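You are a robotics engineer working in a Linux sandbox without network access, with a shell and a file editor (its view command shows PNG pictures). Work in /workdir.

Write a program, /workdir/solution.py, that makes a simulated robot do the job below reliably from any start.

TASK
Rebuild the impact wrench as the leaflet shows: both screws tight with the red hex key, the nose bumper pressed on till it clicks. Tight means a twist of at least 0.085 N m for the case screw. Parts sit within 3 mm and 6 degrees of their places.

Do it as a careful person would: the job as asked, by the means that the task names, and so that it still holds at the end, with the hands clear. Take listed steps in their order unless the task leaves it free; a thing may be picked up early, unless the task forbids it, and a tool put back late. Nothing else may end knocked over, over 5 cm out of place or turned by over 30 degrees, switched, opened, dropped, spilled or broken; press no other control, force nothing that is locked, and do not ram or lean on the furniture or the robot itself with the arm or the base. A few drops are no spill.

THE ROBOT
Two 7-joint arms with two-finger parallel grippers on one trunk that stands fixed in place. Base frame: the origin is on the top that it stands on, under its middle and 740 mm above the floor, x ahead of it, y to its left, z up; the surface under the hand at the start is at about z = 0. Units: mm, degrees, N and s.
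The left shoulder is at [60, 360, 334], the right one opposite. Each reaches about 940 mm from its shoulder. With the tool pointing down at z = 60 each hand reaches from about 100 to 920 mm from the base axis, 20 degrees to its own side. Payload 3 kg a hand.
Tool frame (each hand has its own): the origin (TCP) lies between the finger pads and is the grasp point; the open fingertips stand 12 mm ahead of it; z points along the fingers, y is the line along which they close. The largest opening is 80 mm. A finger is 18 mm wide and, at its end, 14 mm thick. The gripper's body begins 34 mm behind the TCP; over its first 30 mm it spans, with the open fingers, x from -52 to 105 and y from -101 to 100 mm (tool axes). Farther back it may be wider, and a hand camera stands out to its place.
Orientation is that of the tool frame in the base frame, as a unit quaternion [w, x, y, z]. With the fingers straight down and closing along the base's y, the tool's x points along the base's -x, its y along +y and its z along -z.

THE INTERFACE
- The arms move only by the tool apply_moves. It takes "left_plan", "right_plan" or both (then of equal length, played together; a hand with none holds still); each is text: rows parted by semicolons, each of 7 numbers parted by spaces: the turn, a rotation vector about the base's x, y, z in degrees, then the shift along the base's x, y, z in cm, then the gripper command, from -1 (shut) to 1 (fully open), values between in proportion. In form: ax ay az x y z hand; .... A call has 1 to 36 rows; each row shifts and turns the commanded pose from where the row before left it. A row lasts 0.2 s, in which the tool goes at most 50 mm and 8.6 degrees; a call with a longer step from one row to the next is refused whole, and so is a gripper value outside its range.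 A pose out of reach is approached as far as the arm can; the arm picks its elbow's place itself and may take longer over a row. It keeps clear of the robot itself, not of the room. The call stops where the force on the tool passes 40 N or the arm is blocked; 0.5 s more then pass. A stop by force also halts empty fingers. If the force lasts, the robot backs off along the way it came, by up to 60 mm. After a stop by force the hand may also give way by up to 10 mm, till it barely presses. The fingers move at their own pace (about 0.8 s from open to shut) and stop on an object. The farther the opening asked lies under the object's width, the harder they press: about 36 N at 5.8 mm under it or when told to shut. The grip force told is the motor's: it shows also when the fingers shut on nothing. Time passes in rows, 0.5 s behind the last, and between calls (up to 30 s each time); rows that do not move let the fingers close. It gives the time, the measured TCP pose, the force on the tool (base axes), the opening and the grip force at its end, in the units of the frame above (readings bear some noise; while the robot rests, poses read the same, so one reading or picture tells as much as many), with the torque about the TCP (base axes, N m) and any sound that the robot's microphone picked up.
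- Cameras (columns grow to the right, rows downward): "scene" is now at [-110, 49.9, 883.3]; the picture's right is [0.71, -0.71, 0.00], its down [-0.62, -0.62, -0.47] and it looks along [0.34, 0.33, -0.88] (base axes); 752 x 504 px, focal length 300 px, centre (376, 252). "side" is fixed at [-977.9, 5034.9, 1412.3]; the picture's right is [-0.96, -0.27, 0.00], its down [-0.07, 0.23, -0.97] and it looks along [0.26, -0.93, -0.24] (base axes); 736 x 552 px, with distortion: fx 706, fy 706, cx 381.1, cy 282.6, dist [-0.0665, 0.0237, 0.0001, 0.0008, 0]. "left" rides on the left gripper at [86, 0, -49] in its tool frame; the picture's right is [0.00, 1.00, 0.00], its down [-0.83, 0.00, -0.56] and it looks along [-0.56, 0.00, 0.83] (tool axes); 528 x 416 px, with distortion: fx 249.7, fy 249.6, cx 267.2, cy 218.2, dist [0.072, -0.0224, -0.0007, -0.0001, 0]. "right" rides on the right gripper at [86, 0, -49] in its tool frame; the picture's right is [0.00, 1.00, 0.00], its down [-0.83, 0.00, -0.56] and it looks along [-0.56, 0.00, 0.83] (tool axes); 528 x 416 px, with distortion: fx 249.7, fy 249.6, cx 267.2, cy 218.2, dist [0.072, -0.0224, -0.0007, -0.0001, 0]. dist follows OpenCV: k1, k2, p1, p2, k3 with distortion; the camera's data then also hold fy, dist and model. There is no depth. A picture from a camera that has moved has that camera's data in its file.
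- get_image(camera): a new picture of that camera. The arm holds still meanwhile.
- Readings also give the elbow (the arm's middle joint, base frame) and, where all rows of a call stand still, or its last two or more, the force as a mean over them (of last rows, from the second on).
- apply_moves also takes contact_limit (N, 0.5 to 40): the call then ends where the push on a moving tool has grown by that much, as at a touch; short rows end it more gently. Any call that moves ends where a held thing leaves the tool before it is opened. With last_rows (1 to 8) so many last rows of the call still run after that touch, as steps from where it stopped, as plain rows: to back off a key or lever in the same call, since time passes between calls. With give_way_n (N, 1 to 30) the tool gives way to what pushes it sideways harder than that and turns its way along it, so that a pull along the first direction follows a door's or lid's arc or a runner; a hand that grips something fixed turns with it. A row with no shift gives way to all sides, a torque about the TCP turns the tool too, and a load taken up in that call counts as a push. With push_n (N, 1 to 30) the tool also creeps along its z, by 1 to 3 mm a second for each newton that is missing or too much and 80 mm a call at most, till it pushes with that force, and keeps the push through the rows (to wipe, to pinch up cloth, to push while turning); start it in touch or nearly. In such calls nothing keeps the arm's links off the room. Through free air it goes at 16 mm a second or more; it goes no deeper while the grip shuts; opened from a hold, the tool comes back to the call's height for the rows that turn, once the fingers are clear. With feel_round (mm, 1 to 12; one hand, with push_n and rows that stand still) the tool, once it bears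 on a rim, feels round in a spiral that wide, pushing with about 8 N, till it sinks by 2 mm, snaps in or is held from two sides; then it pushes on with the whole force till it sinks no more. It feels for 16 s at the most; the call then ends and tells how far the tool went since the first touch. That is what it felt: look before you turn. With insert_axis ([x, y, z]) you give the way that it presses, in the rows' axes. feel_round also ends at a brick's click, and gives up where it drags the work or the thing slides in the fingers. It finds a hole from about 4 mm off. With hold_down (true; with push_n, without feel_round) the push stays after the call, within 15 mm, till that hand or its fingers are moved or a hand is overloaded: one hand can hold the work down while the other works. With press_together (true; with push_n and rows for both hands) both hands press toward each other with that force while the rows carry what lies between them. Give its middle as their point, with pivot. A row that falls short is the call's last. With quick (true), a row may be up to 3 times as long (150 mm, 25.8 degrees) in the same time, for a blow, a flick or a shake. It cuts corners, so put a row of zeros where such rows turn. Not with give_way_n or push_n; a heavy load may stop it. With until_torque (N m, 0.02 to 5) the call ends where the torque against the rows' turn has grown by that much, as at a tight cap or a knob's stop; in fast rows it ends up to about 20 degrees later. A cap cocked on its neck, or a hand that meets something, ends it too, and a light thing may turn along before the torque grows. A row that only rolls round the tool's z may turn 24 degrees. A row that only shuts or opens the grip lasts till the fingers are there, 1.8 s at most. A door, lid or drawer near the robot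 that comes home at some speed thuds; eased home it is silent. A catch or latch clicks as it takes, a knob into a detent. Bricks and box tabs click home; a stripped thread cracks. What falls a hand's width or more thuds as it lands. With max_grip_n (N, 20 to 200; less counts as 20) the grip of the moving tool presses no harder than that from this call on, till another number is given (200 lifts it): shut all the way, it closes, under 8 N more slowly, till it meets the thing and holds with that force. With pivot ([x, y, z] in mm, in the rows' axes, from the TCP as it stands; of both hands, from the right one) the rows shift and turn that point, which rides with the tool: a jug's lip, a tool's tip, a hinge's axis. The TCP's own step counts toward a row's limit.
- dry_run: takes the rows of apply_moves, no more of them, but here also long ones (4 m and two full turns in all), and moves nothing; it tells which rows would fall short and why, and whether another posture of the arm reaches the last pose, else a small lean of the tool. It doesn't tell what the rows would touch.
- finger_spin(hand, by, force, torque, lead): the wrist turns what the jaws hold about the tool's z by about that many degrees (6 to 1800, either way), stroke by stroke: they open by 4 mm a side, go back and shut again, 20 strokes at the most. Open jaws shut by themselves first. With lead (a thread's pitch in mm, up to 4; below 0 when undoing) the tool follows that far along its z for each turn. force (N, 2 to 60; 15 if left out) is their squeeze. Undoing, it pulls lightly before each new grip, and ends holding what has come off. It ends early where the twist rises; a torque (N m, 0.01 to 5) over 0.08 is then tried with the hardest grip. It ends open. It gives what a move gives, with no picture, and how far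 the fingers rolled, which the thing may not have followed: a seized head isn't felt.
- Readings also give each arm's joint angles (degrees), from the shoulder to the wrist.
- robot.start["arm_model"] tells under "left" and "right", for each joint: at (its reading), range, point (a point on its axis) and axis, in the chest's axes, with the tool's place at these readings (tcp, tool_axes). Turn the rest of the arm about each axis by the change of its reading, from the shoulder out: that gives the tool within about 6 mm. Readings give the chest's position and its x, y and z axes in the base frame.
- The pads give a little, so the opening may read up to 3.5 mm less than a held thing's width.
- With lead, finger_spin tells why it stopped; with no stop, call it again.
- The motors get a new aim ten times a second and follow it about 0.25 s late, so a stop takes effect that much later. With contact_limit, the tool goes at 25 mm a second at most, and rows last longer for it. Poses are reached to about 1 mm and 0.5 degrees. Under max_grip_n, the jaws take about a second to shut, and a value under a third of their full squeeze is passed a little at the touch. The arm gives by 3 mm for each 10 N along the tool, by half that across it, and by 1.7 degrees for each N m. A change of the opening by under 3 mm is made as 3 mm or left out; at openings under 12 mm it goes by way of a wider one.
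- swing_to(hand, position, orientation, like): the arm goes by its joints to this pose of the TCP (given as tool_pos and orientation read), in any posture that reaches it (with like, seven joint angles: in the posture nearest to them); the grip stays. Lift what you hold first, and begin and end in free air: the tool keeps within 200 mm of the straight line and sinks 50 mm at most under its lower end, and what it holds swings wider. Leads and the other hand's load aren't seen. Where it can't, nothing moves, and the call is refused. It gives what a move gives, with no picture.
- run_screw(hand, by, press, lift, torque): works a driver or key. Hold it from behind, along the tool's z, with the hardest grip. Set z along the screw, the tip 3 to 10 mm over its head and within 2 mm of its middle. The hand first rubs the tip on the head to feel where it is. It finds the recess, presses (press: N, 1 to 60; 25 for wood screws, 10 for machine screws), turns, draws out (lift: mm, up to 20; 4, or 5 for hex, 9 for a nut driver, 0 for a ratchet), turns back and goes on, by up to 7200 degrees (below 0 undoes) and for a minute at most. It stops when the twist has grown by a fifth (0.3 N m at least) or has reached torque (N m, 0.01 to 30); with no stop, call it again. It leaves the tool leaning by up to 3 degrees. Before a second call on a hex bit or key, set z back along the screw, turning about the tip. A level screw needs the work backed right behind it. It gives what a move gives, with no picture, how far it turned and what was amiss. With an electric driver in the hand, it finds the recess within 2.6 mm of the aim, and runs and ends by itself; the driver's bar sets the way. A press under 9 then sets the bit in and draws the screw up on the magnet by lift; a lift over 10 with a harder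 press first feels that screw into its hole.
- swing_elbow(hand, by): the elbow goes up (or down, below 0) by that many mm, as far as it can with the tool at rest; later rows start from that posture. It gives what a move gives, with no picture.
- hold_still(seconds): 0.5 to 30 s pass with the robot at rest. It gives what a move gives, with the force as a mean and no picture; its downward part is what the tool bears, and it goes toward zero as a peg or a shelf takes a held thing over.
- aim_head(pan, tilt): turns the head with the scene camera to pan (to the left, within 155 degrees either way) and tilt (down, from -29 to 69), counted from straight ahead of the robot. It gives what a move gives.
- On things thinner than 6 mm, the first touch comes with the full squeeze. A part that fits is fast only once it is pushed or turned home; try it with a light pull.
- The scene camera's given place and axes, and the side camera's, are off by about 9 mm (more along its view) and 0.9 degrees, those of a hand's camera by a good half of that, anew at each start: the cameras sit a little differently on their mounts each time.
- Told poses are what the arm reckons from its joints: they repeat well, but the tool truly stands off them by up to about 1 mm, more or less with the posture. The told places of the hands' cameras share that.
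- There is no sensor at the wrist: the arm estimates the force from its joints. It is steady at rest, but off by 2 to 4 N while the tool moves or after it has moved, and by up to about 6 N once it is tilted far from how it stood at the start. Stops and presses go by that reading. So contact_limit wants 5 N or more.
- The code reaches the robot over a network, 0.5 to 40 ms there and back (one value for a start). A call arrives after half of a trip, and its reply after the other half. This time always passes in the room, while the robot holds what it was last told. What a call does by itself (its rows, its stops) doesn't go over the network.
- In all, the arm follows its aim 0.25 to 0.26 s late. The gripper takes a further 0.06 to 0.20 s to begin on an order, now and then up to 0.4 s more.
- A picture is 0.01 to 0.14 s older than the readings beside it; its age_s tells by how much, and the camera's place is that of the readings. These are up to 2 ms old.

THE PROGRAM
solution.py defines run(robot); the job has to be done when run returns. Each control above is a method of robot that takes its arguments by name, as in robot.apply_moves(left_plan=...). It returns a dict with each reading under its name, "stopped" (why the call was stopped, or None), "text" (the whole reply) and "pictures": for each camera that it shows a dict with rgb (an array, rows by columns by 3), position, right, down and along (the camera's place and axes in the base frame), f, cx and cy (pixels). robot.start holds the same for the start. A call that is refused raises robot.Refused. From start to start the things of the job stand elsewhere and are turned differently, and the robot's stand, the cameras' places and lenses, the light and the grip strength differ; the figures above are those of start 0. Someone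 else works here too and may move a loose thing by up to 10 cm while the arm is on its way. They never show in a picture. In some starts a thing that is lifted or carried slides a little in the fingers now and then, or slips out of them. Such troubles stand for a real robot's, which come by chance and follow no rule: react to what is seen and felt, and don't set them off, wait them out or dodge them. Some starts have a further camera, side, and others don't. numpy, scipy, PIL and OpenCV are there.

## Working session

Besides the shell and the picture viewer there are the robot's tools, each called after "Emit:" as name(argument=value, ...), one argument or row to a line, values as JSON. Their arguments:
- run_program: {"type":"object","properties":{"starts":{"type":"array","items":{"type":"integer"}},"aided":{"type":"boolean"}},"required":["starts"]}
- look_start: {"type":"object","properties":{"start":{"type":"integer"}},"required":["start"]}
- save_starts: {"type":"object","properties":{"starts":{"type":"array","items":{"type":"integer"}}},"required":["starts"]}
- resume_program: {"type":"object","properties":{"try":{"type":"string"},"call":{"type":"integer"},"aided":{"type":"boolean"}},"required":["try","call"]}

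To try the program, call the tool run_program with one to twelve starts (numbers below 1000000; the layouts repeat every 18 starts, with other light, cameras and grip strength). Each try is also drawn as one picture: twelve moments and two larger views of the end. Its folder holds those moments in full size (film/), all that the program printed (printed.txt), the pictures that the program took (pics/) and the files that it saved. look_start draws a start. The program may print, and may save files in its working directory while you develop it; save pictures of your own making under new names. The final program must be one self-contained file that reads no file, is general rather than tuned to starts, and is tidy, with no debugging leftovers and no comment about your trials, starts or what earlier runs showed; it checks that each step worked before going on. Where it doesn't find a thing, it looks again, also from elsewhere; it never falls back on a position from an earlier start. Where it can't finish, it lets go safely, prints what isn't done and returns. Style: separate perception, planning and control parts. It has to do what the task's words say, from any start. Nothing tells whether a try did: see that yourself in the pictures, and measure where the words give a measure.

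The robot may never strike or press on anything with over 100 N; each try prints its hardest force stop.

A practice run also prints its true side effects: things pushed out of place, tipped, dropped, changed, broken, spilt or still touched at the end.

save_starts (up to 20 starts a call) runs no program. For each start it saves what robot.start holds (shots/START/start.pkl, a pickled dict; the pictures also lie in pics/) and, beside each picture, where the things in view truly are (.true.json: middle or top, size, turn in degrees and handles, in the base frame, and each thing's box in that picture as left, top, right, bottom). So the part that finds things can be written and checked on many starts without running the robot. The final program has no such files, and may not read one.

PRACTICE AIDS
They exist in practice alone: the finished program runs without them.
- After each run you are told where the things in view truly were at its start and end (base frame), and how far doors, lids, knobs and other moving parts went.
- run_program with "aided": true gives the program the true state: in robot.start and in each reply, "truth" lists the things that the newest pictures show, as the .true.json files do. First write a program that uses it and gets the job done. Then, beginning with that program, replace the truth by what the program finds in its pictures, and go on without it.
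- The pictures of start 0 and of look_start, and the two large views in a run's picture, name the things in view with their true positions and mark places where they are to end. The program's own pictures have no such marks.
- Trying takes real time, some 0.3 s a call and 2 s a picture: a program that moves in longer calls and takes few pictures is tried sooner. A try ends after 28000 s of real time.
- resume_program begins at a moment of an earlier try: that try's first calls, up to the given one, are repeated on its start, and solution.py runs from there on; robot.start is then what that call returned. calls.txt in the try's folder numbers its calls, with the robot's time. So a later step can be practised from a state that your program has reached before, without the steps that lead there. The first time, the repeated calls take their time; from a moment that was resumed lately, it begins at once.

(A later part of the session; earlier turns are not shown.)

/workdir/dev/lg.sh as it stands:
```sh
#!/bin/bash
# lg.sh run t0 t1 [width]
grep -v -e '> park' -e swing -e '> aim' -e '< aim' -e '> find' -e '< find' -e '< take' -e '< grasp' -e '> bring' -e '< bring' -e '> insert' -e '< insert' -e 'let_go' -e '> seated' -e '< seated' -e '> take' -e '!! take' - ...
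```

Emit:
run_program(
  starts=[149,150,151,152,153,154,156,157],
)

```text
start 149: the program ran to its end; ended at 3001 s after 1602 calls; force stops 0; side effects: none; picture: runs/067_start149/film.png
truly, at the start (base frame, mm): planet gear middle [347.0, -264.0, 5.0], turned -118.0 degrees; planet gear middle [230.0, 17.0, 5.0], turned -164.0 degrees; planet gear middle [322.0, 64.0, 5.0], turned -132.0 degrees; ring gear spindle middle [387.0, 24.0, 34.0], turned 171.0 degrees; spring seat middle [164.0, -22.0, 6.0], turned -73.0 degrees; hammer spring middle [171.0, 251.0, 11.0], turned 80.0 degrees; striking hammer middle [179.0, 139.0, 13.0], turned -146.0 degrees; square drive anvil middle [411.0, 97.0, 25.0], turned 143.0 degrees; thrust washer middle [290.0, -225.0, 14.0], turned -90.0 degrees; hammer case middle [419.0, -265.0, 46.0], turned 82.0 degrees; nose bumper middle [100.0, -226.0, 6.0], turned 10.0 degrees; red hex key middle [225.0, -410.0, 62.0], turned 0.0 degrees; leaflet middle [657.0, -159.0, 133.0], turned -96.0 degrees
truly, at the end (base frame, mm): planet gear middle [278.0, -88.0, 75.0], turned -159.0 degrees; ring gear spindle middle [285.0, -100.0, 104.0], turned -96.0 degrees; spring seat middle [183.0, -2.0, 6.0], turned -67.0 degrees; hammer spring middle [171.0, 251.0, 11.0], turned 80.0 degrees; striking hammer middle [179.0, 139.0, 13.0], turned -146.0 degrees; square drive anvil middle [411.0, 97.0, 25.0], turned 143.0 degrees; thrust washer middle [290.0, -225.0, 14.0], turned -90.0 degrees; hammer case middle [419.0, -265.0, 46.0], turned 82.0 degrees; nose bumper middle [100.0, -226.0, 6.0], turned 10.0 degrees; red hex key middle [227.0, -410.0, 62.0], turned 0.0 degrees
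ouble the fingers did not get round the fallen spring seat
t2331 #1233 Trouble the fingers did not get round the fallen spring seat
t2358 #1245 Trouble the fingers did not get round the fallen spring seat
t2383 #1257 Trouble the fingers did not get round the fallen spring seat
t2406 #1269 Trouble the fingers did not get round the fallen spring seat
t2428 #1281 Trouble the fingers did not get round the fallen spring seat
t2453 #1293 Trouble the fingers did not get round the fallen spring seat
t2453 #1293 Trouble could not take the fallen spring seat
t2470 #1305 Trouble the fingers did not get round the fallen spring seat
t2493 #1317 Trouble the fingers did not get round the fallen spring seat
t2513 #1329 Trouble the fingers did not get round the fallen spring seat
t2539 #1341 Trouble the fingers did not get round the fallen spring seat
t2562 #1353 Trouble the fingers did not get round the fallen spring seat
t2588 #1365 Trouble the fingers did not get round the fallen spring seat
t2604 #1377 Trouble the fingers did not get round the fallen spring seat
t2630 #1389 Trouble the fingers did not get round the fallen spring seat
t2664 #1404 Trouble the fingers did not get round the fallen spring seat
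t2682 #1416 Trouble the fingers did not get round the fallen spring seat
t2682 #1416 Trouble could not take the fallen spring seat
t2701 #1428 Trouble the fingers did not get round the fallen spring seat
t2725 #1440 Trouble the fingers did not get round the fallen spring seat
t2756 #1455 Trouble the fingers did not get round the fallen spring seat
t2778 #1467 Trouble the fingers did not get round the fallen spring seat
t2794 #1479 Trouble the fingers did not get round the fallen spring seat
t2815 #1491 Trouble the fingers did not get round the fallen spring seat
t2836 #1503 Trouble the fingers did not get round the fallen spring seat
t2856 #1515 Trouble the fingers did not get round the fallen spring seat
t2880 #1528 Trouble the fingers did not get round the fallen spring seat
t2903 #1541 Trouble the fingers did not get round the fallen spring seat
t2903 #1541 Trouble could not take the fallen spring seat
t2918 #1553 Trouble the fingers did not get round the fallen spring seat
t2939 #1565 Trouble the fingers did not get round the fallen spring seat
t2956 #1577 Trouble the fingers did not get round the fallen spring seat
t2980 #1589 Trouble the fingers did not get round the fallen spring seat
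t3001 #1602 Trouble the fingers did not get round the fallen spring seat
cut

start 150: the program ran to its end; ended at 1307 s after 676 calls; force stops 0; side effects: none; picture: runs/067_start150/film.png
truly, at the start (base frame, mm): planet gear middle [367.0, -90.0, 5.0], turned -95.0 degrees; ring gear spindle middle [112.0, -11.0, 34.0], turned -176.0 degrees; spring seat middle [277.0, 176.0, 6.0], turned -145.0 degrees; hammer spring middle [137.0, 122.0, 11.0], turned -83.0 degrees; striking hammer middle [433.0, 150.0, 13.0], turned -147.0 degrees; square drive anvil middle [239.0, 377.0, 25.0], turned -111.0 degrees; thrust washer middle [290.0, -125.0, 14.0], turned -90.0 degrees; hammer case middle [79.0, -158.0, 46.0], turned -163.0 degrees; nose bumper middle [391.0, -225.0, 6.0], turned 94.0 degrees; leaflet middle [624.0, -55.0, 133.0], turned -87.0 degrees; red hex key middle [225.0, -310.0, 62.0], turned 0.0 degrees
truly, at the end (base frame, mm): square drive anvil middle [285.0, 0.0, 155.0], turned -93.0 degrees; hammer case middle [285.0, -1.0, 116.0], turned -90.0 degrees; case screw middle [285.0, 41.0, 100.0], turned -111.0 degrees; case screw middle [285.0, -41.0, 100.0], turned 119.0 degrees; nose bumper middle [285.0, -1.0, 154.0], turned 20.0 degrees; red hex key middle [224.0, -310.0, 62.0], turned 0.0 degrees; leaflet middle [624.0, -55.0, 133.0], turned -87.0 degrees

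start 151: the program ran to its end; ended at 1211 s after 656 calls; force stops 0; side effects: none; picture: runs/067_start151/film.png
truly, at the start (base frame, mm): planet gear middle [333.0, 85.0, 5.0], turned -131.0 degrees; planet gear middle [296.0, 196.0, 5.0], turned -128.0 degrees; planet gear middle [212.0, 237.0, 5.0], turned -139.0 degrees; ring gear spindle middle [165.0, -89.0, 34.0], turned -102.0 degrees; spring seat middle [120.0, 70.0, 6.0], turned -105.0 degrees; hammer spring middle [533.0, 204.0, 11.0], turned 138.0 degrees; striking hammer middle [89.0, 198.0, 13.0], turned 148.0 degrees; square drive anvil middle [413.0, 236.0, 25.0], turned -128.0 degrees; thrust washer middle [290.0, -125.0, 14.0], turned -90.0 degrees; hammer case middle [428.0, -130.0, 46.0], turned -117.0 degrees; case screw middle [225.0, -185.0, 40.0], turned -90.0 degrees; case screw middle [225.0, -235.0, 40.0], turned -90.0 degrees; nose bumper middle [340.0, -304.0, 6.0], turned -8.0 degrees; red hex key middle [225.0, -310.0, 62.0], turned 0.0 degrees; leaflet middle [644.0, -57.0, 133.0], turned -88.0 degrees
truly, at the end (base frame, mm): planet gear middle [298.0, 0.0, 75.0], turned -41.0 degrees; planet gear middle [278.0, 12.0, 75.0], turned -52.0 degrees; planet gear middle [278.0, -12.0, 75.0], turned 176.0 degrees; ring gear spindle middle [285.0, 0.0, 104.0], turned -71.0 degrees; spring seat middle [285.0, 0.0, 92.0], turned -180.0 degrees; hammer spring middle [286.0, 0.0, 100.0], turned -117.0 degrees; striking hammer middle [285.0, 1.0, 125.0], turned 91.0 degrees; square drive anvil middle [285.0, 0.0, 155.0], turned 91.0 degrees; thrust washer middle [285.0, 0.0, 140.0], turned 151.0 degrees; hammer case middle [285.0, 0.0, 116.0], turned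 -90.0 degrees; case screw middle [285.0, 41.0, 100.0], turned -152.0 degrees; case screw middle [285.0, -41.0, 100.0], turned 74.0 degrees; nose bumper middle [285.0, 0.0, 154.0], turned -98.0 degrees; red hex key middle [226.0, -310.0, 62.0], turned 0.0 degrees; leaflet middle [644.0, -57.0, 133.0], turned -88.0 degrees

start 152: the program ran to its end; ended at 1161 s after 645 calls; force stops 0; side effects: none; picture: runs/067_start152/film.png
truly, at the start (base frame, mm): planet gear middle [176.0, 58.0, 5.0], turned 53.0 degrees; planet gear middle [495.0, 120.0, 5.0], turned 45.0 degrees; planet gear middle [476.0, 302.0, 5.0], turned -18.0 degrees; ring gear spindle middle [186.0, 225.0, 34.0], turned -31.0 degrees; spring seat middle [264.0, 419.0, 6.0], turned 125.0 degrees; hammer spring middle [204.0, 332.0, 11.0], turned -144.0 degrees; striking hammer middle [379.0, 12.0, 13.0], turned -32.0 degrees; square drive anvil middle [185.0, 137.0, 25.0], turned 66.0 degrees; thrust washer middle [290.0, -25.0, 14.0], turned -90.0 degrees; hammer case middle [408.0, -295.0, 46.0], turned -101.0 degrees; case screw middle [225.0, -85.0, 40.0], turned -90.0 degrees; nose bumper middle [387.0, -74.0, 6.0], turned -161.0 degrees; leaflet middle [653.0, -22.0, 133.0], turned -98.0 degrees; red hex key middle [225.0, -210.0, 62.0], turned 0.0 degrees
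truly, at the end (base frame, mm): planet gear middle [298.0, 100.0, 75.0], turned 173.0 degrees; planet gear middle [278.0, 112.0, 75.0], turned 155.0 degrees; planet gear middle [278.0, 89.0, 75.0], turned 72.0 degrees; ring gear spindle middle [285.0, 100.0, 104.0], turned -31.0 degrees; spring seat middle [285.0, 101.0, 92.0], turned 37.0 degrees; hammer spring middle [285.0, 102.0, 100.0], turned 126.0 degrees; striking hammer middle [285.0, 101.0, 125.0], turned -90.0 degrees; square drive anvil middle [285.0, 100.0, 155.0], turned 90.0 degrees; thrust washer middle [285.0, 100.0, 140.0], turned -30.0 degrees; hammer case middle [285.0, 100.0, 116.0], turned -90.0 degrees; case screw middle [285.0, 141.0, 100.0], turned 25.0 degrees; case screw middle [285.0, 59.0, 100.0], turned 68.0 degrees; nose bumper middle [285.0, 100.0, 154.0], turned 170.0 degrees; red hex key middle [223.0, -210.0, 62.0], turned 1.0 degrees
t243 #155 Gone the spring seat does not stay where it is meant to be

start 153: the program ran to its end; ended at 1918 s after 947 calls; force stops 0; side effects: none; picture: runs/067_start153/film.png
truly, at the start (base frame, mm): planet gear middle [403.0, 47.0, 5.0], turned -4.0 degrees; planet gear middle [372.0, 221.0, 5.0], turned -35.0 degrees; planet gear middle [491.0, 53.0, 5.0], turned 37.0 degrees; ring gear spindle middle [149.0, -251.0, 34.0], turned -38.0 degrees; spring seat middle [166.0, 53.0, 6.0], turned 146.0 degrees; hammer spring middle [83.0, 73.0, 11.0], turned -110.0 degrees; striking hammer middle [262.0, 212.0, 13.0], turned -115.0 degrees; square drive anvil middle [158.0, 281.0, 25.0], turned 173.0 degrees; thrust washer middle [290.0, -225.0, 14.0], turned -90.0 degrees; hammer case middle [166.0, -116.0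, 46.0], turned -122.0 degrees; nose bumper middle [412.0, -257.0, 6.0], turned 42.0 degrees; leaflet middle [663.0, -81.0, 133.0], turned -95.0 degrees; red hex key middle [225.0, -410.0, 62.0], turned 0.0 degrees
truly, at the end (base frame, mm): ring gear spindle middle [285.0, -100.0, 104.0], turned -158.0 degrees; hammer spring middle [285.0, -100.0, 100.0], turned -178.0 degrees; striking hammer middle [285.0, -100.0, 125.0], turned -90.0 degrees; square drive anvil middle [285.0, -100.0, 155.0], turned -91.0 degrees; thrust washer middle [284.0, -100.0, 140.0], turned -2.0 degrees; hammer case middle [285.0, -100.0, 116.0], turned -91.0 degrees; case screw middle [285.0, -59.0, 100.0], turned -75.0 degrees; case screw middle [285.0, -141.0, 100.0], turned 106.0 degrees; nose bumper middle [285.0, -100.0, 154.0], turned -49.0 degrees; red hex key middle [226.0, -408.0, 62.0], turned 0.0 degrees
t315 #213 Gone the striking hammer does not stay where it is meant to be
t318 #218 Gone the striking hammer does not stay where it is meant to be

start 154: the program ran to its end; ended at 2987 s after 1502 calls; force stops 0; side effects: none; picture: runs/067_start154/film.png
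truly, at the start (base frame, mm): planet gear middle [143.0, 2.0, 5.0], turned -152.0 degrees; planet gear middle [345.0, -228.0, 5.0], turned 105.0 degrees; planet gear middle [192.0, -134.0, 5.0], turned -89.0 degrees; ring gear spindle middle [113.0, 147.0, 34.0], turned 54.0 degrees; spring seat middle [214.0, -33.0, 6.0], turned -40.0 degrees; hammer spring middle [306.0, 66.0, 11.0], turned -152.0 degrees; striking hammer middle [435.0, -234.0, 13.0], turned -138.0 degrees; square drive anvil middle [302.0, 139.0, 25.0], turned 22.0 degrees; thrust washer middle [290.0, -225.0, 14.0], turned -90.0 degrees; hammer case middle [401.0, 25.0, 46.0], turned -169.0 degrees; case screw middle [225.0, -335.0, 40.0], turned -90.0 degrees; nose bumper middle [444.0, -373.0, 6.0], turned 79.0 degrees; red hex key middle [225.0, -410.0, 62.0], turned 0.0 degrees; leaflet middle [648.0, -82.0, 133.0], turned -81.0 degrees
truly, at the end (base frame, mm): ring gear spindle middle [285.0, -99.0, 104.0], turned -52.0 degrees; spring seat middle [286.0, -99.0, 92.0], turned -71.0 degrees; striking hammer middle [286.0, -100.0, 125.0], turned -90.0 degrees; square drive anvil middle [286.0, -99.0, 155.0], turned 89.0 degrees; thrust washer middle [286.0, -99.0, 140.0], turned 13.0 degrees; hammer case middle [285.0, -99.0, 116.0], turned 90.0 degrees; case screw middle [285.0, -141.0, 100.0], turned 89.0 degrees; case screw middle [285.0, -59.0, 100.0], turned -57.0 degrees; nose bumper middle [285.0, -99.0, 154.0], turned 125.0 degrees; red hex key middle [226.0, -411.0, 62.0], turned 180.0 degrees; cross plate middle [235.0, 1044.0, 29.0], turned -90.0 degrees; leaflet middle [648.0, -82.0, 133.0], turned -81.0 degrees
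t273 #212 Gone the striking hammer does not stay where it is meant to be
t1059 #690 Trouble the red hex key does not go in
t1147 #764 Gone the red hex key does not stay where it is meant to be
t2008 #1064 Trouble a screw does not come tight
t2102 #1135 Trouble the red hex key does not go in
t2190 #1205 Trouble the red hex key does not go in
t2205 #1213 Gone the red hex key does not stay where it is meant to be

start 156: the program ran to its end; ended at 3001 s after 1310 calls; force stops 1, the hardest at 40 N; side effects: none; picture: runs/067_start156/film.png
truly, at the start (base frame, mm): planet gear middle [371.0, -75.0, 5.0], turned 157.0 degrees; planet gear middle [350.0, -134.0, 5.0], turned 44.0 degrees; planet gear middle [375.0, 148.0, 5.0], turned 106.0 degrees; ring gear spindle middle [198.0, -78.0, 34.0], turned 4.0 degrees; spring seat middle [293.0, 128.0, 6.0], turned -9.0 degrees; hammer spring middle [219.0, 326.0, 11.0], turned 53.0 degrees; striking hammer middle [380.0, 234.0, 13.0], turned -13.0 degrees; square drive anvil middle [214.0, 97.0, 25.0], turned -147.0 degrees; thrust washer middle [290.0, -125.0, 14.0], turned -90.0 degrees; hammer case middle [468.0, -111.0, 46.0], turned -143.0 degrees; case screw middle [225.0, -185.0, 40.0], turned -90.0 degrees; case screw middle [225.0, -235.0, 40.0], turned -90.0 degrees; nose bumper middle [96.0, 60.0, 6.0], turned 1.0 degrees; red hex key middle [225.0, -310.0, 62.0], turned 0.0 degrees; leaflet middle [657.0, -7.0, 133.0], turned -95.0 degrees
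truly, at the end (base frame, mm): planet gear middle [299.0, 0.0, 75.0], turned -113.0 degrees; planet gear middle [278.0, -12.0, 75.0], turned 74.0 degrees; planet gear middle [278.0, 12.0, 75.0], turned 76.0 degrees; ring gear spindle middle [284.0, 1.0, 104.0], turned -101.0 degrees; spring seat middle [285.0, 1.0, 92.0], turned -113.0 degrees; hammer spring middle [285.0, 1.0, 100.0], turned -52.0 degrees; striking hammer middle [284.0, 1.0, 125.0], turned 90.0 degrees; square drive anvil middle [284.0, 0.0, 155.0], turned -92.0 degrees; thrust washer middle [285.0, 1.0, 140.0], turned -32.0 degrees; hammer case middle [284.0, 0.0, 116.0], turned -90.0 degrees; case screw middle [285.0, 41.0, 100.0], turned -132.0 degrees; case screw middle [285.0, -41.0, 100.0], turned 106.0 degrees; nose bumper middle [96.0, 60.0, 6.0], turned 1.0 degrees; red hex key middle [224.0, -312.0, 62.0], turned 0.0 degrees; leaflet middle [657.0, -7.0, 133.0], turned -95.0 degrees
t155 #98 Gone the planet gear does not stay where it is meant to be
t186 #128 Gone the planet gear does not stay where it is meant to be
t1860 #825 Trouble a screw does not come tight
t1955 #895 Trouble the red hex key does not go in
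t2381 #1064 Trouble a screw does not come tight
cut

start 157: the program ran to its end; ended at 1278 s after 734 calls; force stops 0; side effects: none; picture: runs/067_start157/film.png
truly, at the start (base frame, mm): planet gear middle [233.0, 81.0, 5.0], turned -104.0 degrees; planet gear middle [180.0, -75.0, 5.0], turned 46.0 degrees; planet gear middle [307.0, 69.0, 5.0], turned -124.0 degrees; ring gear spindle middle [172.0, -183.0, 34.0], turned 107.0 degrees; spring seat middle [90.0, 175.0, 6.0], turned -9.0 degrees; hammer spring middle [360.0, 279.0, 11.0], turned -112.0 degrees; striking hammer middle [338.0, 142.0, 13.0], turned -111.0 degrees; square drive anvil middle [247.0, 140.0, 25.0], turned 41.0 degrees; thrust washer middle [290.0, -225.0, 14.0], turned -90.0 degrees; hammer case middle [435.0, -348.0, 46.0], turned -98.0 degrees; case screw middle [225.0, -285.0, 40.0], turned -90.0 degrees; case screw middle [225.0, -335.0, 40.0], turned -90.0 degrees; nose bumper middle [322.0, -384.0, 6.0], turned -34.0 degrees; leaflet middle [620.0, -132.0, 133.0], turned -93.0 degrees; red hex key middle [225.0, -410.0, 62.0], turned 0.0 degrees
truly, at the end (base frame, mm): planet gear middle [278.0, -112.0, 75.0], turned -164.0 degrees; planet gear middle [298.0, -100.0, 75.0], turned 16.0 degrees; planet gear middle [279.0, -88.0, 75.0], turned -94.0 degrees; ring gear spindle middle [285.0, -100.0, 104.0], turned 62.0 degrees; hammer spring middle [286.0, -100.0, 100.0], turned -142.0 degrees; striking hammer middle [286.0, -100.0, 125.0], turned -88.0 degrees; square drive anvil middle [285.0, -100.0, 155.0], turned 92.0 degrees; thrust washer middle [285.0, -101.0, 140.0], turned -118.0 degrees; hammer case middle [285.0, -100.0,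 116.0], turned -90.0 degrees; case screw middle [285.0, -59.0, 100.0], turned -67.0 degrees; case screw middle [285.0, -141.0, 100.0], turned 111.0 degrees; nose bumper middle [285.0, -100.0, 154.0], turned -78.0 degrees; red hex key middle [225.0, -411.0, 62.0], turned -1.0 degrees; leaflet middle [620.0, -132.0, 133.0], turned -93.0 degrees
```

```bash
cd /workdir; head -12 runs/067_start149/printed.txt; grep -n "spring seat" runs/067_start149/log.txt | head -3 | cut -c1-150; bash dev/lg.sh 067_start149 195 330 190 | head -90
```

```text
t118 #78 Gone the planet gear does not stay where it is meant to be
t200 #115 Gone the fallen planet gear does not stay where it is meant to be
t272 #167 Gone the fallen planet gear does not stay where it is meant to be
t416 #270 Gone the spring seat does not stay where it is meant to be
t455 #291 Trouble the fingers did not get round the fallen spring seat
t482 #304 Trouble the fingers did not get round the fallen spring seat
t511 #316 Trouble the fingers did not get round the fallen spring seat
t536 #328 Trouble the fingers did not get round the fallen spring seat
t562 #340 Trouble the fingers did not get round the fallen spring seat
t586 #352 Trouble the fingers did not get round the fallen spring seat
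t624 #370 Trouble the fingers did not get round the fallen spring seat
t642 #382 Trouble the fingers did not get round the fallen spring seat
467: 398.1  > fit spring seat seat<0.0 0.0 16.7 y-0.0 t0.0>
475: 405.6            measure spring seat m0.85 [-0.1 -0.9 -0.  -0.  -0.   0. ] 
479: 408.7            measure spring seat m0.86 [ 0.3  0.4 -0.  -0.   0.   0. ] 
196 #110 r <231.2 -410.1 117.3 y-0.2 t44.9> F [0.4 2 0.3] gap 15 {cl: 6} T
197 #111 r <231.2 -410.2 117.3 y-0.7 t44.9> F [-0.1 2.6 -0.7] gap 23 
198 #112 r <231.3 -409.2 132.4 y-0.7 t44.8> F [-0.5 2.3 -2.8] gap 23 
199 #114 r <230.7 -409.2 155.3 y-0.7 t44.8> F [0.7 2 -3.7] gap 23 
199 M red hex key m0.80 [2.7 -0.4 0 0 0 -0.3] 
199 !! rake Gone('the fallen planet gear does not stay where it is meant to be')
199 !! shove Gone('the fallen planet gear does not stay where it is meant to be')
199 !! make_room Gone('the fallen planet gear does not stay where it is meant to be')
199 > search <369.9 -22.9 0 y124.7 t0>
209 STOCK + spindle<397.9 28.5 0 y0 t0> 
209 STOCK + gear<338.2 -5.9 0 y129.2 t0> 
209 > fit planet gear seat<-6.7 11.7 0 y0 t0>
209 > make_room gear<338.2 -5.9 0 y129.2 t0> seat<278.2 -88.5 70 y0.3 t0> []
209 > grasp spindle<386.4 23.7 0 y0 t0> Reach(left <386.4 23.7 48 y15 t0> hover84 c38 q[40 8 6 144 -2 29 62.])
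215 #122 l <386.6 23.5 131.7 y14.8 t0.2> F [1.8 0.5 -0.1] gap 30.4 
215 M ring gear spindle m0.46 [6 3.1 0 0 0 0 ] 
217 #124 l <392.1 27.2 91.7 y15.1 t0.1> F [2.2 0.5 1.5] gap 30.4 
217 M ring gear spindle m0.78 [5 1 0 0 0 -0.] 
220 #127 l <397.3 27.8 47.7 y15.1 t0.1> F [1 0.5 1.7] gap 30.4 {cl: 8} 
221 #128 l <397.4 27.8 47.6 y15.1 t0.2> F [1 0.4 1.7] gap 14.1 
221 #129 l <397 28.1 52.4 y15.1 t0.1> F [1.2 0.8 -0.9] gap 14.1 
223 #131 l <397.3 28.2 168.4 y15.1 t0.2> F [2.2 1.2 -2.4] gap 14.1 
223 > set_down left None
223 > put left seat<380 270 0 y0 t0>
223 WAY 1 [-21 -23 -8 25 -1 -3 17.]
223 LEVEL 2 1 dq25
226 #133 l <379.6 270 170 y60.1 t0.3> F [1.4 -0.1 -1.4] gap 14.1 
226 WAY 1 [-2 0 2 0 1 0 -1.]
227 grip m0.70 [-0.1 -0.1 0.1 0 -0.1 0 ] 
230 #137 l <380.3 269.4 59.2 y59.9 t0.1> F [2.7 -0.3 -0.5] gap 14.1 
230 grip m0.67 [-0.1 -0.1 0.1 0 0 0 ] 
231 #139 l <380 270.7 57.3 y59.9 t0.1> F [2.1 -0.4 -0.5] gap 14.1 
234 #140 l <380 269.8 47.4 y59.9 t0.1> F [2 0.6 -0.5] gap 14.1 {cl: 6} T
235 #141 l <380.1 269.8 47.4 y59.9 t0.1> F [2 0.6 1.2] gap 22 
236 #142 l <379.4 269.1 62.1 y59.9 t0.1> F [1.9 0.8 -0.1] gap 22 
237 #144 l <378.9 269 137.2 y59.9 t0.1> F [2 1 -0.8] gap 22 
237 M ring gear spindle m0.80 [0 0.3 0 0 0 0 ] 
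237 > grasp gear<338.2 -5.9 0 y129.2 t0> Reach(right <333.4 0 15.8 y129.2 t45> hover119 c130 q[74 26 0 122 -39 68 -28.])
250 #150 r <280 64.9 99.6 y129.2 t44.9> F [0.4 0.1 0 ] gap 31.9 
250 M fixture m0.63 [-1 -1.7 0 0 0 -2.1] <337.1 -7.6 0 y127.1 t0>
250 STOCK - spindle<397.9 28.5 0 y0 t0>
251 #152 r <315.3 20.9 44.2 y127.4 t45.3> F [0 1.5 -0.7] gap 31.9 
251 M fixture m0.57 [0 -0.4 0 0 0 -0.3] <337.1 -8 0 y126.8 t0>
254 #155 r <332.4 -1.6 16.2 y126.9 t45.1> F [1.2 1.5 -0.3] gap 31.9 {cl: 8} 
255 #156 r <332.4 -1.5 16.2 y127 t45.1> F [1.2 1.4 -0.3] gap 16.1 
256 #157 r <332.5 -0.6 21.4 y127 t45.1> F [1.2 3.7 -1 ] gap 16.1 
258 #159 r <332.3 -0.8 137.5 y127 t45> F [1.3 0.1 -0.8] gap 16.1 
258 > stand_up right
258 WAY 2 [-83 -11 5 11 35 -5 -155.]
258 LEVEL None 2 dq155
265 #162 r <414.4 -449.5 43.1 y-179.9 t29> F [-0.4 1.1 -1.8] gap 16.1 
268 #163 r <414.7 -449.7 18.4 y-179.4 t29> F [-0.4 1.2 -0.3] gap 16.1 {cl: 8} 
268 < stand_up <401.3 -449.9 0 y0 t0>
269 #164 r <414.7 -449.7 18.4 y-179.4 t29> F [-0.4 1.2 -0.2] gap 24.1 
270 #165 r <414.4 -449.6 33.3 y-179.4 t29> F [-1.5 2.9 -1.8] gap 24.1 
271 #167 r <414.8 -449.2 137.4 y-179.4 t29> F [-0.3 1.3 -2 ] gap 24.1 
271 > search <401.3 -449.9 0 y0 t0>
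277 #169 r <422.9 -412.3 251.2 y60 t34.2> F [-0.1 3.2 -2.7] gap 79.6 
277 STOCK + gear<409.2 -449.8 0 y0 t0> 
277 > fit planet gear seat<-6.7 11.7 0 y0 t0>
277 > grasp gear<346.7 -263 0 y0 t0> Reach(left <342.5 -261.5 15.9 y-20 t20> hover118 c132 q[98 34 -29 114 -1 24 56.])
299 M planet gear m0.91 [0.4 -1.5 0 0 0 0 ] 
311 #180 l <303.8 -247.8 127.4 y-20.2 t20.1> F [2.9 0.4 1 ] gap 31.9 
311 M planet gear m0.57 [-1.3 0.6 0 0 0 0 ] 
314 #182 l <329.2 -257.8 53.8 y-20 t19.7> F [3.6 0.5 0.8] gap 31.9 
314 M planet gear m0.52 [0.4 -0.1 0 0 0 0 ] 
316 #185 l <341.3 -262.2 15.8 y-20 t20.1> F [2.6 0 0.9] gap 31.9 {cl: 8} 
318 #186 l <341.3 -262.1 15.8 y-20 t20.1> F [2.5 -0.2 1.2] gap 16.1 
318 #187 l <341.6 -261.5 20.1 y-20 t20.1> F [2.5 0.5 -0.1] gap 16.1 
320 #189 l <341.3 -261 135.4 y-20 t20.1> F [2.8 0.1 -0.8] gap 16.1 
320 WAY 2 [-19 -24 18 43 1 -29 -48.]
320 LEVEL 5 2 dq48
323 #191 l <275.5 -84.5 120.4 y-59.5 t20.1> F [3.4 -0.4 -0.3] gap 16.1 
323 WAY 1 [3 0 -1 0 9 0 -8.]
324 grip m0.57 [0 0.1 -0.5 0 0 0 ] 
324 M fixture m0.66 [-0.5 0.5 0.8 0 0 0.4] <284.5 -99.7 70.8 y0.6 t0>
325 #195 l <274.8 -83.8 102.7 y-59.8 t20.1> F [3.9 -1 0.7] gap 16.1 
325 grip m0.56 [0 0.2 -0.5 0 0 0 ] 
325 M fixture m0.60 [-0.3 0.1 0.4 0 0 -0.9] <284.6 -100 70.4 y-0.7 t0>
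326 #197 l <275 -84.2 99.6 y-59.9 t20.1> F [3.7 -0.7 0.1] gap 16.1 
329 #198 l <275 -83.8 85.8 y-60.2 t20.2> F [4 0.6 1.8] gap 16.1 {cl: 6} T
```

```bash
cd /workdir && for s in 156 154; do echo == $s; grep -e "run_s" -e "> tighten" -e "> return_key" runs/067_start$s/log.txt | sed -e "s/{'by.*15}//; s/  */ /g; s/F \[[^]]*\]//; s/the fingers rolled//; s/stops so far.*//" | cut -c1-260; done
```

```text
== 156
 530.4 > tighten seat<41.0 0.0 71.0 y-0.0 t0.0>
 619.0 #432 run_s l <283.0 44.2 252.9 y121.2 t1.8>  gap 15.0 turned: 111.0
 689.9 #452 run_s l <283.8 44.3 252.1 y127.5 t1.0>  gap 15.0 turned: 584.0
 770.8 #472 run_s l <283.2 44.9 248.9 y89.8 t1.3>  gap 15.0 turned: 251.0
 842.7 #492 run_s l <284.4 43.0 248.4 y80.2 t0.7>  gap 15.0 turned: 201.0
 906.0 #513 run_s l <283.3 44.1 247.3 y82.6 t0.6>  gap 15.0 turned: 221.0
 962.8 #533 run_s l <283.3 44.0 240.9 y-158.6 t1.6>  gap 15.0 turned: 128.0 | stopped: the twist has grown
1035.7 #553 run_s l <284.7 43.3 240.7 y-54.3 t2.5>  gap 15.0 turned: 0.0 | stopped: the twist has grown
1112.9 #573 run_s l <287.8 36.8 238.1 y-5.5 t1.9>  gap 15.0 turned: 0.0 | stopped: the bit has found no recess
1190.6 #593 run_s l <283.5 43.8 243.8 y-59.2 t2.1>  gap 15.0 turned: 0.0 | stopped: the bit has found no recess
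1226.7 #613 run_s l <288.2 35.8 238.2 y-49.7 t2.4>  gap 15.0 turned: 0.0 | stopped: the twist has grown
1268.4 #633 run_s l <285.6 41.8 240.1 y-55.0 t2.3>  gap 15.0 turned: 4.0 | stopped: the twist has grown
1345.5 #653 run_s l <285.8 36.6 237.6 y-29.1 t2.8>  gap 15.0 turned: 0.0 | stopped: the bit has found no recess
1404.4 #673 run_s l <289.9 40.7 233.4 y174.6 t1.3>  gap 15.0 turned: 221.0 | stopped: the bit has slid off the head
1479.0 #693 run_s l <285.2 44.4 243.3 y-4.4 t2.5>  gap 15.0 turned: 0.0 | stopped: the bit has found no recess
1563.9 #713 run_s l <290.9 44.8 243.5 y89.4 t0.8>  gap 15.0 turned: 91.0
1638.0 #733 run_s l <281.4 45.7 242.7 y-28.1 t3.4>  gap 15.0 turned: 0.0 | stopped: the bit has found no recess
1690.1 #753 run_s l <276.7 44.8 230.0 y-35.2 t3.5>  gap 15.0 turned: 0.0 | stopped: the bit has slid off the head
1740.8 #773 run_s l <276.2 41.6 228.9 y-35.1 t3.5>  gap 15.0 turned: 0.0 | stopped: the bit has slid off the head
1818.7 #794 run_s l <280.3 44.6 236.5 y-48.6 t3.7>  gap 15.0 turned: 0.0 | stopped: the bit has found no recess
1854.6 #814 run_s l <287.0 38.2 236.3 y5.3 t3.9>  gap 15.0 turned: 0.0 | stopped: the twist has grown
1977.5 > tighten seat<41.0 0.0 71.0 y-0.0 t0.0>
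2057.9 #933 run_s l <285.3 45.0 245.5 y-33.6 t1.1>  gap 15.0 turned: 0.0 | stopped: the bit has found no recess
2110.7 #953 run_s l <277.4 42.5 233.7 y-35.2 t0.9>  gap 15.0 turned: 0.0 | stopped: the bit has slid off the head
2188.5 #973 run_s l <281.0 44.8 233.4 y-39.6 t1.0>  gap 15.0 turned: 0.0 | stopped: the bit has found no recess
2214.9 #993 run_s l <290.2 41.4 179.8 y-179.2 t2.1>  gap 15.0 turned: 0.0 | stopped: no touch within 4 cm
2271.5 #1013 run_s l <280.8 44.6 233.8 y-4.5 t1.0>  gap 15.0 turned: 0.0 | stopped: the bit has slid off the head
2349.8 #1033 run_s l <284.1 41.2 239.0 y-8.1 t0.6>  gap 15.0 turned: 0.0 | stopped: the bit has found no recess
2376.4 #1053 run_s l <275.8 39.2 241.2 y-178.3 t1.9>  gap 15.0 turned: 5.0 | stopped: the twist has grown
2398.2 > tighten seat<41.0 0.0 71.0 y-0.0 t0.0>
2479.2 #1098 run_s l <280.1 43.6 245.9 y-18.5 t2.0>  gap 14.5 turned: 0.0 | stopped: the bit has found no recess
2518.3 #1118 run_s l <281.5 40.5 242.4 y-175.5 t2.1>  gap 14.5 
2556.4 #1138 run_s l <281.2 40.3 242.4 y174.1 t2.6>  gap 14.5 
2592.8 #1158 run_s l <283.3 40.5 242.2 y-133.0 t1.4>  gap 14.5 
2597.8 > tighten seat<-41.0 0.0 71.0 y-0.0 t0.0>
2668.4 #1178 run_s l <278.2 -39.3 251.6 y-119.3 t2.5>  gap 14.5 
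2738.7 #1198 run_s l <282.1 -40.6 253.0 y123.7 t2.5>  gap 14.5 
2816.0 #1218 run_s l <281.8 -39.9 253.3 y126.1 t2.6>  gap 14.5 
2881.2 #1238 run_s l <283.0 -41.0 249.3 y130.9 t2.5>  gap 14.5 
2905.6 #1258 run_s l <283.2 -41.2 242.4 y-68.6 t0.2>  gap 14.5 
2935.2 #1278 run_s l <283.5 -41.2 242.5 y-73.3 t0.3>  gap 14.5 
2940.2 > return_key
== 154
 509.8 > tighten seat<41.0 0.0 71.0 y-0.0 t0.0>
 622.1 #451 run_s l <280.5 -137.1 238.5 y-35.7 t1.6>  gap 15.0 turned: 0.0 | stopped: the bit has slid off the head
 663.4 #471 run_s l <286.9 -145.5 250.8 y-30.9 t1.3>  gap 15.0 turned: 0.0 | stopped: the bit has found no recess
 688.0 #491 run_s l <282.6 -142.2 246.7 y-157.6 t0.9>  gap 15.0 turned: 156.0 | stopped: the bit has left its recess
 759.9 #511 run_s l <293.2 -136.0 245.9 y127.9 t2.8>  gap 15.0 turned: 659.0
 809.4 #531 run_s l <290.9 -145.9 245.7 y122.1 t3.9>  gap 15.0 turned: 264.0 | stopped: it turns freely and follows no thread
 833.1 #551 run_s l <288.8 -145.1 179.9 y120.3 t1.0>  gap 15.0 turned: 0.0 | stopped: no touch within 4 cm
 875.3 #571 run_s l <291.0 -151.0 176.8 y-171.0 t4.0>  gap 15.0 turned: 0.0 | stopped: the bit has slid off the head
 904.5 #591 run_s l <288.4 -145.0 180.4 y120.3 t1.1>  gap 15.0 turned: 0.0 | stopped: no touch within 4 cm
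 961.1 #611 run_s l <267.7 -124.7 191.7 y165.5 t40.4>  gap 15.0 turned: 100.0 | stopped: the bit has left its recess
1154.6 > tighten seat<41.0 0.0 71.0 y-0.0 t0.0>
1244.0 #791 run_s l <285.9 -143.0 250.0 y-76.6 t0.6>  gap 15.0 turned: 0.0 | stopped: the bit has found no recess
1320.8 #812 run_s l <282.3 -141.9 248.3 y-7.1 t1.1>  gap 15.0 turned: 394.0 | stopped: the bit has found no recess
1395.4 #832 run_s l <279.6 -131.0 239.4 y-124.5 t0.9>  gap 15.0 turned: 0.0 | stopped: the bit has found no recess
1469.5 #852 run_s l <285.8 -125.6 257.1 y-113.3 t0.7>  gap 15.0 turned: 0.0 | stopped: the bit has found no recess
1543.8 #872 run_s l <284.2 -134.4 250.3 y-97.3 t0.9>  gap 15.0 turned: 0.0 | stopped: the bit has found no recess
1603.5 #892 run_s l <281.9 -139.5 247.6 y117.8 t0.9>  gap 15.0 turned: 393.0
1662.7 #912 run_s l <282.9 -140.2 240.5 y-141.2 t1.1>  gap 15.0 turned: 287.0 | stopped: the twist has grown
1738.8 #932 run_s l <277.8 -134.4 238.2 y-92.7 t2.0>  gap 15.0 turned: 0.0 | stopped: the bit has found no recess
1812.3 #952 run_s l <285.2 -124.9 255.6 y-112.3 t1.6>  gap 15.0 turned: 0.0 | stopped: the bit has found no recess
1836.9 #972 run_s l <276.8 -134.5 233.9 y-31.9 t1.6>  gap 15.0 turned: 0.0 | stopped: the bit has slid off the head
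1870.0 #992 run_s l <271.4 -133.7 177.6 y-91.1 t2.4>  gap 15.0 turned: 0.0 | stopped: the twist has grown
1950.3 #1012 run_s l <283.2 -126.8 262.5 y117.0 t4.7>  gap 15.0 turned: 51.0
1975.1 #1032 run_s l <288.7 -145.7 177.1 y119.6 t1.7>  gap 15.0 turned: 0.0 | stopped: no touch within 4 cm
2001.3 #1053 run_s l <288.6 -145.9 177.5 y120.5 t1.7>  gap 15.0 turned: 0.0 | stopped: no touch within 4 cm
2208.9 > tighten seat<41.0 0.0 71.0 y-0.0 t0.0>
2267.8 #1244 run_s r <284.7 -139.0 242.7 y30.2 t0.9>  gap 15.0 turned: 5.0 | stopped: the twist has grown
2296.0 #1264 run_s r <285.8 -137.6 242.8 y145.9 t1.5>  gap 15.0 turned: 5.0 | stopped: the twist has grown
2300.6 > tighten seat<-41.0 0.0 71.0 y-0.0 t0.0>
2380.2 #1284 run_s r <284.7 -59.2 254.7 y-79.6 t0.5>  gap 15.0 turned: 522.0
2454.9 #1305 run_s r <285.6 -53.4 248.5 y121.6 t0.5>  gap 15.0 turned: 0.0 | stopped: the bit has found no recess
2539.1 #1325 run_s r <284.4 -57.2 249.9 y-80.3 t0.6>  gap 15.0 turned: 241.0
2623.9 #1345 run_s r <289.3 -58.9 253.0 y-80.0 t0.5>  gap 15.0 turned: 141.0
2697.3 #1365 run_s r <286.2 -54.4 246.1 y154.4 t1.1>  gap 15.0 turned: 0.0 | stopped: the bit has found no recess
2781.5 #1385 run_s r <284.1 -59.0 247.2 y-74.9 t0.8>  gap 15.0 turned: 221.0
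2819.0 #1405 run_s r <286.1 -57.9 240.3 y65.3 t0.1>  gap 15.0 turned: 20.0 | stopped: the twist has grown
2893.2 #1426 run_s r <287.2 -55.6 239.8 y-176.4 t0.9>  gap 15.0 turned: 5.0 | stopped: the twist has grown
2898.0 > return_key
```

```bash
cd /workdir && bash dev/lg.sh 067_start149 398 490 190 | head -60; ls runs/067_start149/02[6-9]*.pkl
```

```text
398 #256 r <284.7 -100.3 175 y-119.6 t0.6> F [-1.3 0.4 -1.3] gap 22 
398 M ring gear spindle m0.73 [-0.2 0.1 -0.4 -0.2 0 0 ] 
398 > fit spring seat seat<0 0 16.7 y0 t0>
398 > grasp seat<164.1 -22 0 y0 t0> Reach(right <164.1 -22 17 y-165 t0> hover115 c39 q[77 -8 -5 165 -2 23 -121.])
405 #260 r <164.6 -22.3 131.9 y-164.9 t0.3> F [0.4 0.4 -1.1] gap 37 
405 M spring seat m0.85 [-0.1 -0.9 0 0 0 0 ] 
408 #262 r <164.2 -22.1 57.1 y-165.1 t0.4> F [0.4 -0.8 -3.1] gap 37 
408 M spring seat m0.86 [0.3 0.4 0 0 0 0 ] 
411 #265 r <163.9 -22.5 17.5 y-164.9 t0.4> F [0.3 1 -1.2] gap 37 {cl: 8} 
412 #266 r <163.8 -22.4 17.5 y-164.9 t0.4> F [0.4 1.3 -1.2] gap 21.5 
413 #267 r <163.7 -22.5 22.5 y-164.9 t0.4> F [1.7 1.4 -2.5] gap 21.5 
414 #269 r <163.6 -22.7 87.9 y-164.9 t0.3> F [0.4 -1.2 -1.4] gap 0 : the held thing left the tool
415 #270 r <163.7 -22.5 87.9 y-165.1 t0.4> F [0.8 -0.4 -0.6] gap 29.1 
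415 !! grasp Gone('the spring seat does not stay where it is meant to be')
416 #272 r <163.3 -23.2 142 y-165.1 t0.4> F [1.1 1.8 -1.2] gap 29.1 
416 > search <163.7 -22.5 87.9 y-165.1 t0.4>
428 #278 l <185.5 -59.5 251.2 y-59.9 t34.3> F [0.7 0.4 -0.6] gap 79.6 
428 STOCK + seat<167.4 -17.6 0 y0 t0> 
428 > fit spring seat seat<0 0 16.7 y0 t0>
428 > grasp seat<167.4 -17.6 0 y0 t0> Reach(left <167.4 -17.6 16 y-165 t0> hover116 c35 q[73 -2 2 158 0 25 -91.])
444 #281 l <166.7 -17.4 131.9 y-164.9 t0.4> F [1.4 0.1 0.8] gap 51.7 
444 M fixture m0.41 [2.7 0.9 0 0 0 0 ] <170.1 -16.8 0 y0 t0>
447 #283 l <171.3 -16.5 55.3 y-164.9 t0.5> F [1.1 -0.1 1.3] gap 51.7 
447 M fixture m0.41 [4.7 -1 0 0 0 0 ] <174.8 -17.8 0 y0 t0>
449 #286 l <174.8 -17.2 15.5 y-164.9 t0.5> F [2.4 -0.3 1 ] gap 51.7 {cl: 8} 
451 #287 l <175 -17.1 15.3 y-164.9 t0.5> F [2.2 -0.5 1.2] gap 21.9 
452 #288 l <175 -17.1 15.3 y-164.9 t0.5> F [2.1 -0.5 1.2] gap 51.9 
453 #289 l <174.8 -18 56 y-164.9 t0.5> F [1.8 0.7 -0.1] gap 51.9 
454 #291 l <174.8 -17.7 132.5 y-164.9 t0.4> F [2.8 0 -0.6] gap 51.9 
454 !! grasp Trouble('the fingers did not get round the fallen spring seat')
454 > grasp seat<174.8 -17.8 0 y0 t0> Reach(left <174.8 -17.8 16 y-45 t0> hover116 c43 q[43 -2 30 157 3 25 26.])
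471 #293 l <174.7 -17.7 132.2 y-45.3 t0.3> F [1.7 0.7 1.3] gap 51.9 
471 M fixture m0.43 [-8.5 1.4 0 0 0 0 ] <166.3 -16.4 0 y0 t0>
474 #295 l <166.3 -16.1 55.7 y-44.8 t0.3> F [2.6 1 1.2] gap 51.9 
474 M fixture m0.35 [-2.2 2.1 0 0 0 0 ] <164.1 -14.3 0 y0 t0>
476 #298 l <164.5 -15 15.2 y-44.8 t0.3> F [2 0.5 1.3] gap 51.9 {cl: 8} 
477 #299 l <164.4 -15.1 15.4 y-44.8 t0.3> F [1.9 0.5 1.3] gap 51.9 
478 #300 l <164 -14.2 16.4 y-44.8 t0.1> F [2 0.3 2.5] gap 21.7 
479 #301 l <164 -14.2 16.3 y-44.8 t0.1> F [2.1 1.1 0.9] gap 51.7 
480 #302 l <164.2 -14 56 y-44.8 t0.1> F [2.2 0.5 -0.6] gap 51.7 
482 #304 l <163.2 -14.2 131.7 y-44.9 t0.3> F [1.7 0.1 1.2] gap 51.7 
482 !! grasp Trouble('the fingers did not get round the fallen spring seat')
482 > grasp seat<164.1 -14.3 0 y0 t0> Reach(left <164.1 -14.3 16 y-180 t0> hover116 c35 q[70 -3 5 158 1 25 -106.])
runs/067_start149/0261_find_seat.pkl
runs/067_start149/0263_find_seat.pkl
runs/067_start149/0279_search.pkl
runs/067_start149/0282_find_seat.pkl
runs/067_start149/0284_find_seat.pkl
runs/067_start149/0294_find_seat.pkl
runs/067_start149/0296_find_seat.pkl
```

```bash
cd /workdir && bash dev/lg.sh 067_start156 530 780 200 | head -90
```

```text
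530 #409 l <285.2 0.8 204.8 y-179.4 t0.2> F [2.2 -1.6 -0.6] gap 34.9 
530 > follow left case<284 0.9 70 y90.4 t0>
530 M hammer case m0.71 [-0.1 0.1 -0.1 0 0 0.2] 
530 < follow True
530 < true_case left
530 M case screw m0.72 [0.4 -0.1 -0.1 0 0 0 ] 
530 > tighten seat<41 0 71 y0 t0>
530 > grasp key<226.5 -309.2 4 y-0.1 t0> Reach(left <226.5 -309.2 114 y179.9 t0> hover72 c28 q[67 34 10 93 -7 54 -100.])
536 #414 l <227.3 -309.2 185.7 y179.8 t0.3> F [0.4 -2 -0.6] gap 30.9 
536 M red hex key m0.75 [0.1 0.3 0 0 0 0.4] 
537 #416 l <225.6 -308.9 160.7 y-179.7 t0.5> F [1.2 -0.7 -3.7] gap 30.9 
537 M red hex key m0.72 [0 -0.1 0 0 0 -0.1] 
540 #419 l <226.7 -309 113.8 y-179.7 t0.3> F [-2 -3.1 0.6] gap 30.9 {cl: 8} 
541 #420 l <226.6 -308.9 113.8 y-179.7 t0.3> F [-1.8 -3.2 0.7] gap 15 
543 #421 l <225.8 -308.8 161.2 y-179.7 t0.3> F [0.7 -2.1 -0.7] gap 15 
544 #423 l <226.4 -308.9 229.4 y-179.7 t0.3> F [-1.8 -2.6 -1 ] gap 15 
544 WAY 2 [-8 -57 -16 58 7 -1 -85.]
544 LEVEL 7 2 dq85
549 #425 l <283.9 42 311.1 y120.5 t0.3> F [0.1 -2.6 -1.5] gap 15 
549 WAY 1 [6 0 -5 0 -3 0 2.]
550 grip m0.64 [-0.2 -0.5 0.8 -0.2 -1.3 -0.4] 
550 M hammer case m0.56 [-0.1 -0.1 -0.6 0 0 -0.2] 
552 #429 l <283.9 42.3 258.1 y120.1 t1> F [-0.9 -2.5 0.2] gap 15 
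552 grip m0.59 [-0.1 -0.5 0.9 -0.2 -1.1 -0.5] 
552 M hammer case m0.62 [0.4 0.2 -0.7 0 0 -0.3] 
553 #431 l <284 42 255.6 y119.5 t1.1> F [1.8 -0.6 -3.2] gap 15 
619 #432 run_s l <283 44.2 252.9 y121.2 t1.8> F [-0.7 -0.4 -2.4] gap 15  turned: 111
620 #433 l <282.8 44.9 263.1 y121.2 t1.8> F [-1.1 -0.8 -3.9] gap 15 
620 > draw_out left seat<283.5 42 141 y90.5 t0>
620 #434 l <282.8 44.8 263 y121.2 t1.8> F [-0.9 -0.8 -3.8] gap 15 
621 #436 l <282.7 45 288 y121.2 t1.8> F [0.4 -1.3 -3.3] gap 15 
622 #439 l <282.6 45.3 313.5 y121.2 t1.8> F [-0.2 -1.4 -4.3] gap 15 
623 #442 l <282.5 45.4 338.7 y121.2 t1.8> F [1.8 -1.9 -3.4] gap 15 
623 REGRIP m0.67 [-0.1 -0.7 0.5 0 -1.1 -0.2] 
623 WAY 1 [-1 3 1 2 1 -4 -1.]
623 LEVEL 1 1 dq4
625 #445 l <283.8 41.6 311.5 y120.7 t0.8> F [-0.9 -1 -1.7] gap 15 
625 WAY 1 [-1 0 1 0 1 0 -1.]
626 grip m0.66 [0.3 -0.1 -0.3 -0.1 -0.1 0.2] 
626 M hammer case m0.57 [0.1 -0.1 -0.8 0 0 0 ] 
628 #449 l <282.6 42.2 257.3 y120.7 t1.3> F [0 -0.8 -0.9] gap 15 
628 grip m0.59 [0.2 -0.1 -0.1 -0.1 0.1 0.2] 
628 M hammer case m0.60 [0.1 0.2 -0.9 0 0 -0.3] 
629 #451 l <283.5 41.6 255.1 y120.7 t0.6> F [-0.4 -0.5 -1.4] gap 15 
689 #452 run_s l <283.8 44.3 252.1 y127.5 t1> F [-1 -1.5 -2.9] gap 15  turned: 584
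691 #453 l <284.8 44.8 262.4 y127.5 t1> F [-1.4 -2.6 -0.8] gap 15 
691 > draw_out left seat<283.5 42 141 y90.5 t0>
691 #454 l <284.7 44.9 262.1 y127.5 t1> F [-1.4 -2.6 -0.7] gap 15 
692 #456 l <284.5 45 287.5 y127.5 t1> F [1.2 -1.6 -1.7] gap 15 
693 #459 l <284.5 44.9 312.8 y127.5 t1> F [0.5 -2.7 -0.9] gap 15 
694 #462 l <284.7 45.1 337.7 y127.5 t1> F [1.4 0.4 -2.9] gap 15 
694 REGRIP m0.69 [-0.7 0.2 0.5 -0.3 0.3 0 ] 
694 WAY 1 [-2 2 2 2 1 -4 -7.]
694 LEVEL 1 1 dq7
696 #465 l <283.8 42 312.8 y120.9 t0.9> F [-0.5 -1.5 -2.3] gap 15 
696 WAY 1 [-3 0 3 0 2 0 -2.]
697 grip m0.68 [0.1 0 -0.1 0 -0.1 0.1] 
697 M hammer case m0.54 [0.2 0 -0.7 0 0 0 ] 
699 #469 l <284 40.9 258.4 y120.7 t0.6> F [0.9 -0.6 -0.5] gap 15 
699 grip m0.59 [0.1 0.1 -0.5 0 -0.8 -0.1] 
699 M hammer case m0.61 [0.1 0.1 -0.7 0 0 0 ] 
700 #471 l <284.6 42 255.3 y120.3 t1.5> F [-0.4 -3.4 -0.7] gap 15 
770 #472 run_s l <283.2 44.9 248.9 y89.8 t1.3> F [0.2 -1.7 -3.9] gap 15  turned: 251
771 #473 l <283.1 45.7 259.3 y89.8 t1.3> F [0.4 -1.5 -2.9] gap 15 
771 > draw_out left seat<283.5 42 141 y90.5 t0>
772 #474 l <283.1 45.6 259.3 y89.8 t1.3> F [0.5 -1.6 -2.7] gap 15 
773 #476 l <283.7 46.8 284.2 y89.8 t1.3> F [1 -1.1 -2.3] gap 15 
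774 #479 l <283.7 46.3 309.8 y89.8 t1.3> F [0 -0.8 -1.7] gap 15 
775 #482 l <283.6 46.7 334.7 y89.8 t1.3> F [0.7 -2.6 -1.9] gap 15 
775 REGRIP m0.68 [0.4 0.1 -0.4 0.1 0.5 -0.1] 
775 WAY 1 [-21 5 20 1 12 -4 21.]
775 LEVEL 2 1 dq21
777 #485 l <283.2 41.7 312 y120.5 t0.3> F [1.4 -1.1 -0.6] gap 15 
777 WAY 1 [-16 1 15 0 8 -1 -7.]
779 grip m0.64 [0.3 -0.1 -0.4 -0.1 0 -0.1] 
779 M hammer case m0.51 [0 -0.1 -0.8 0 0 -0.1] 
```

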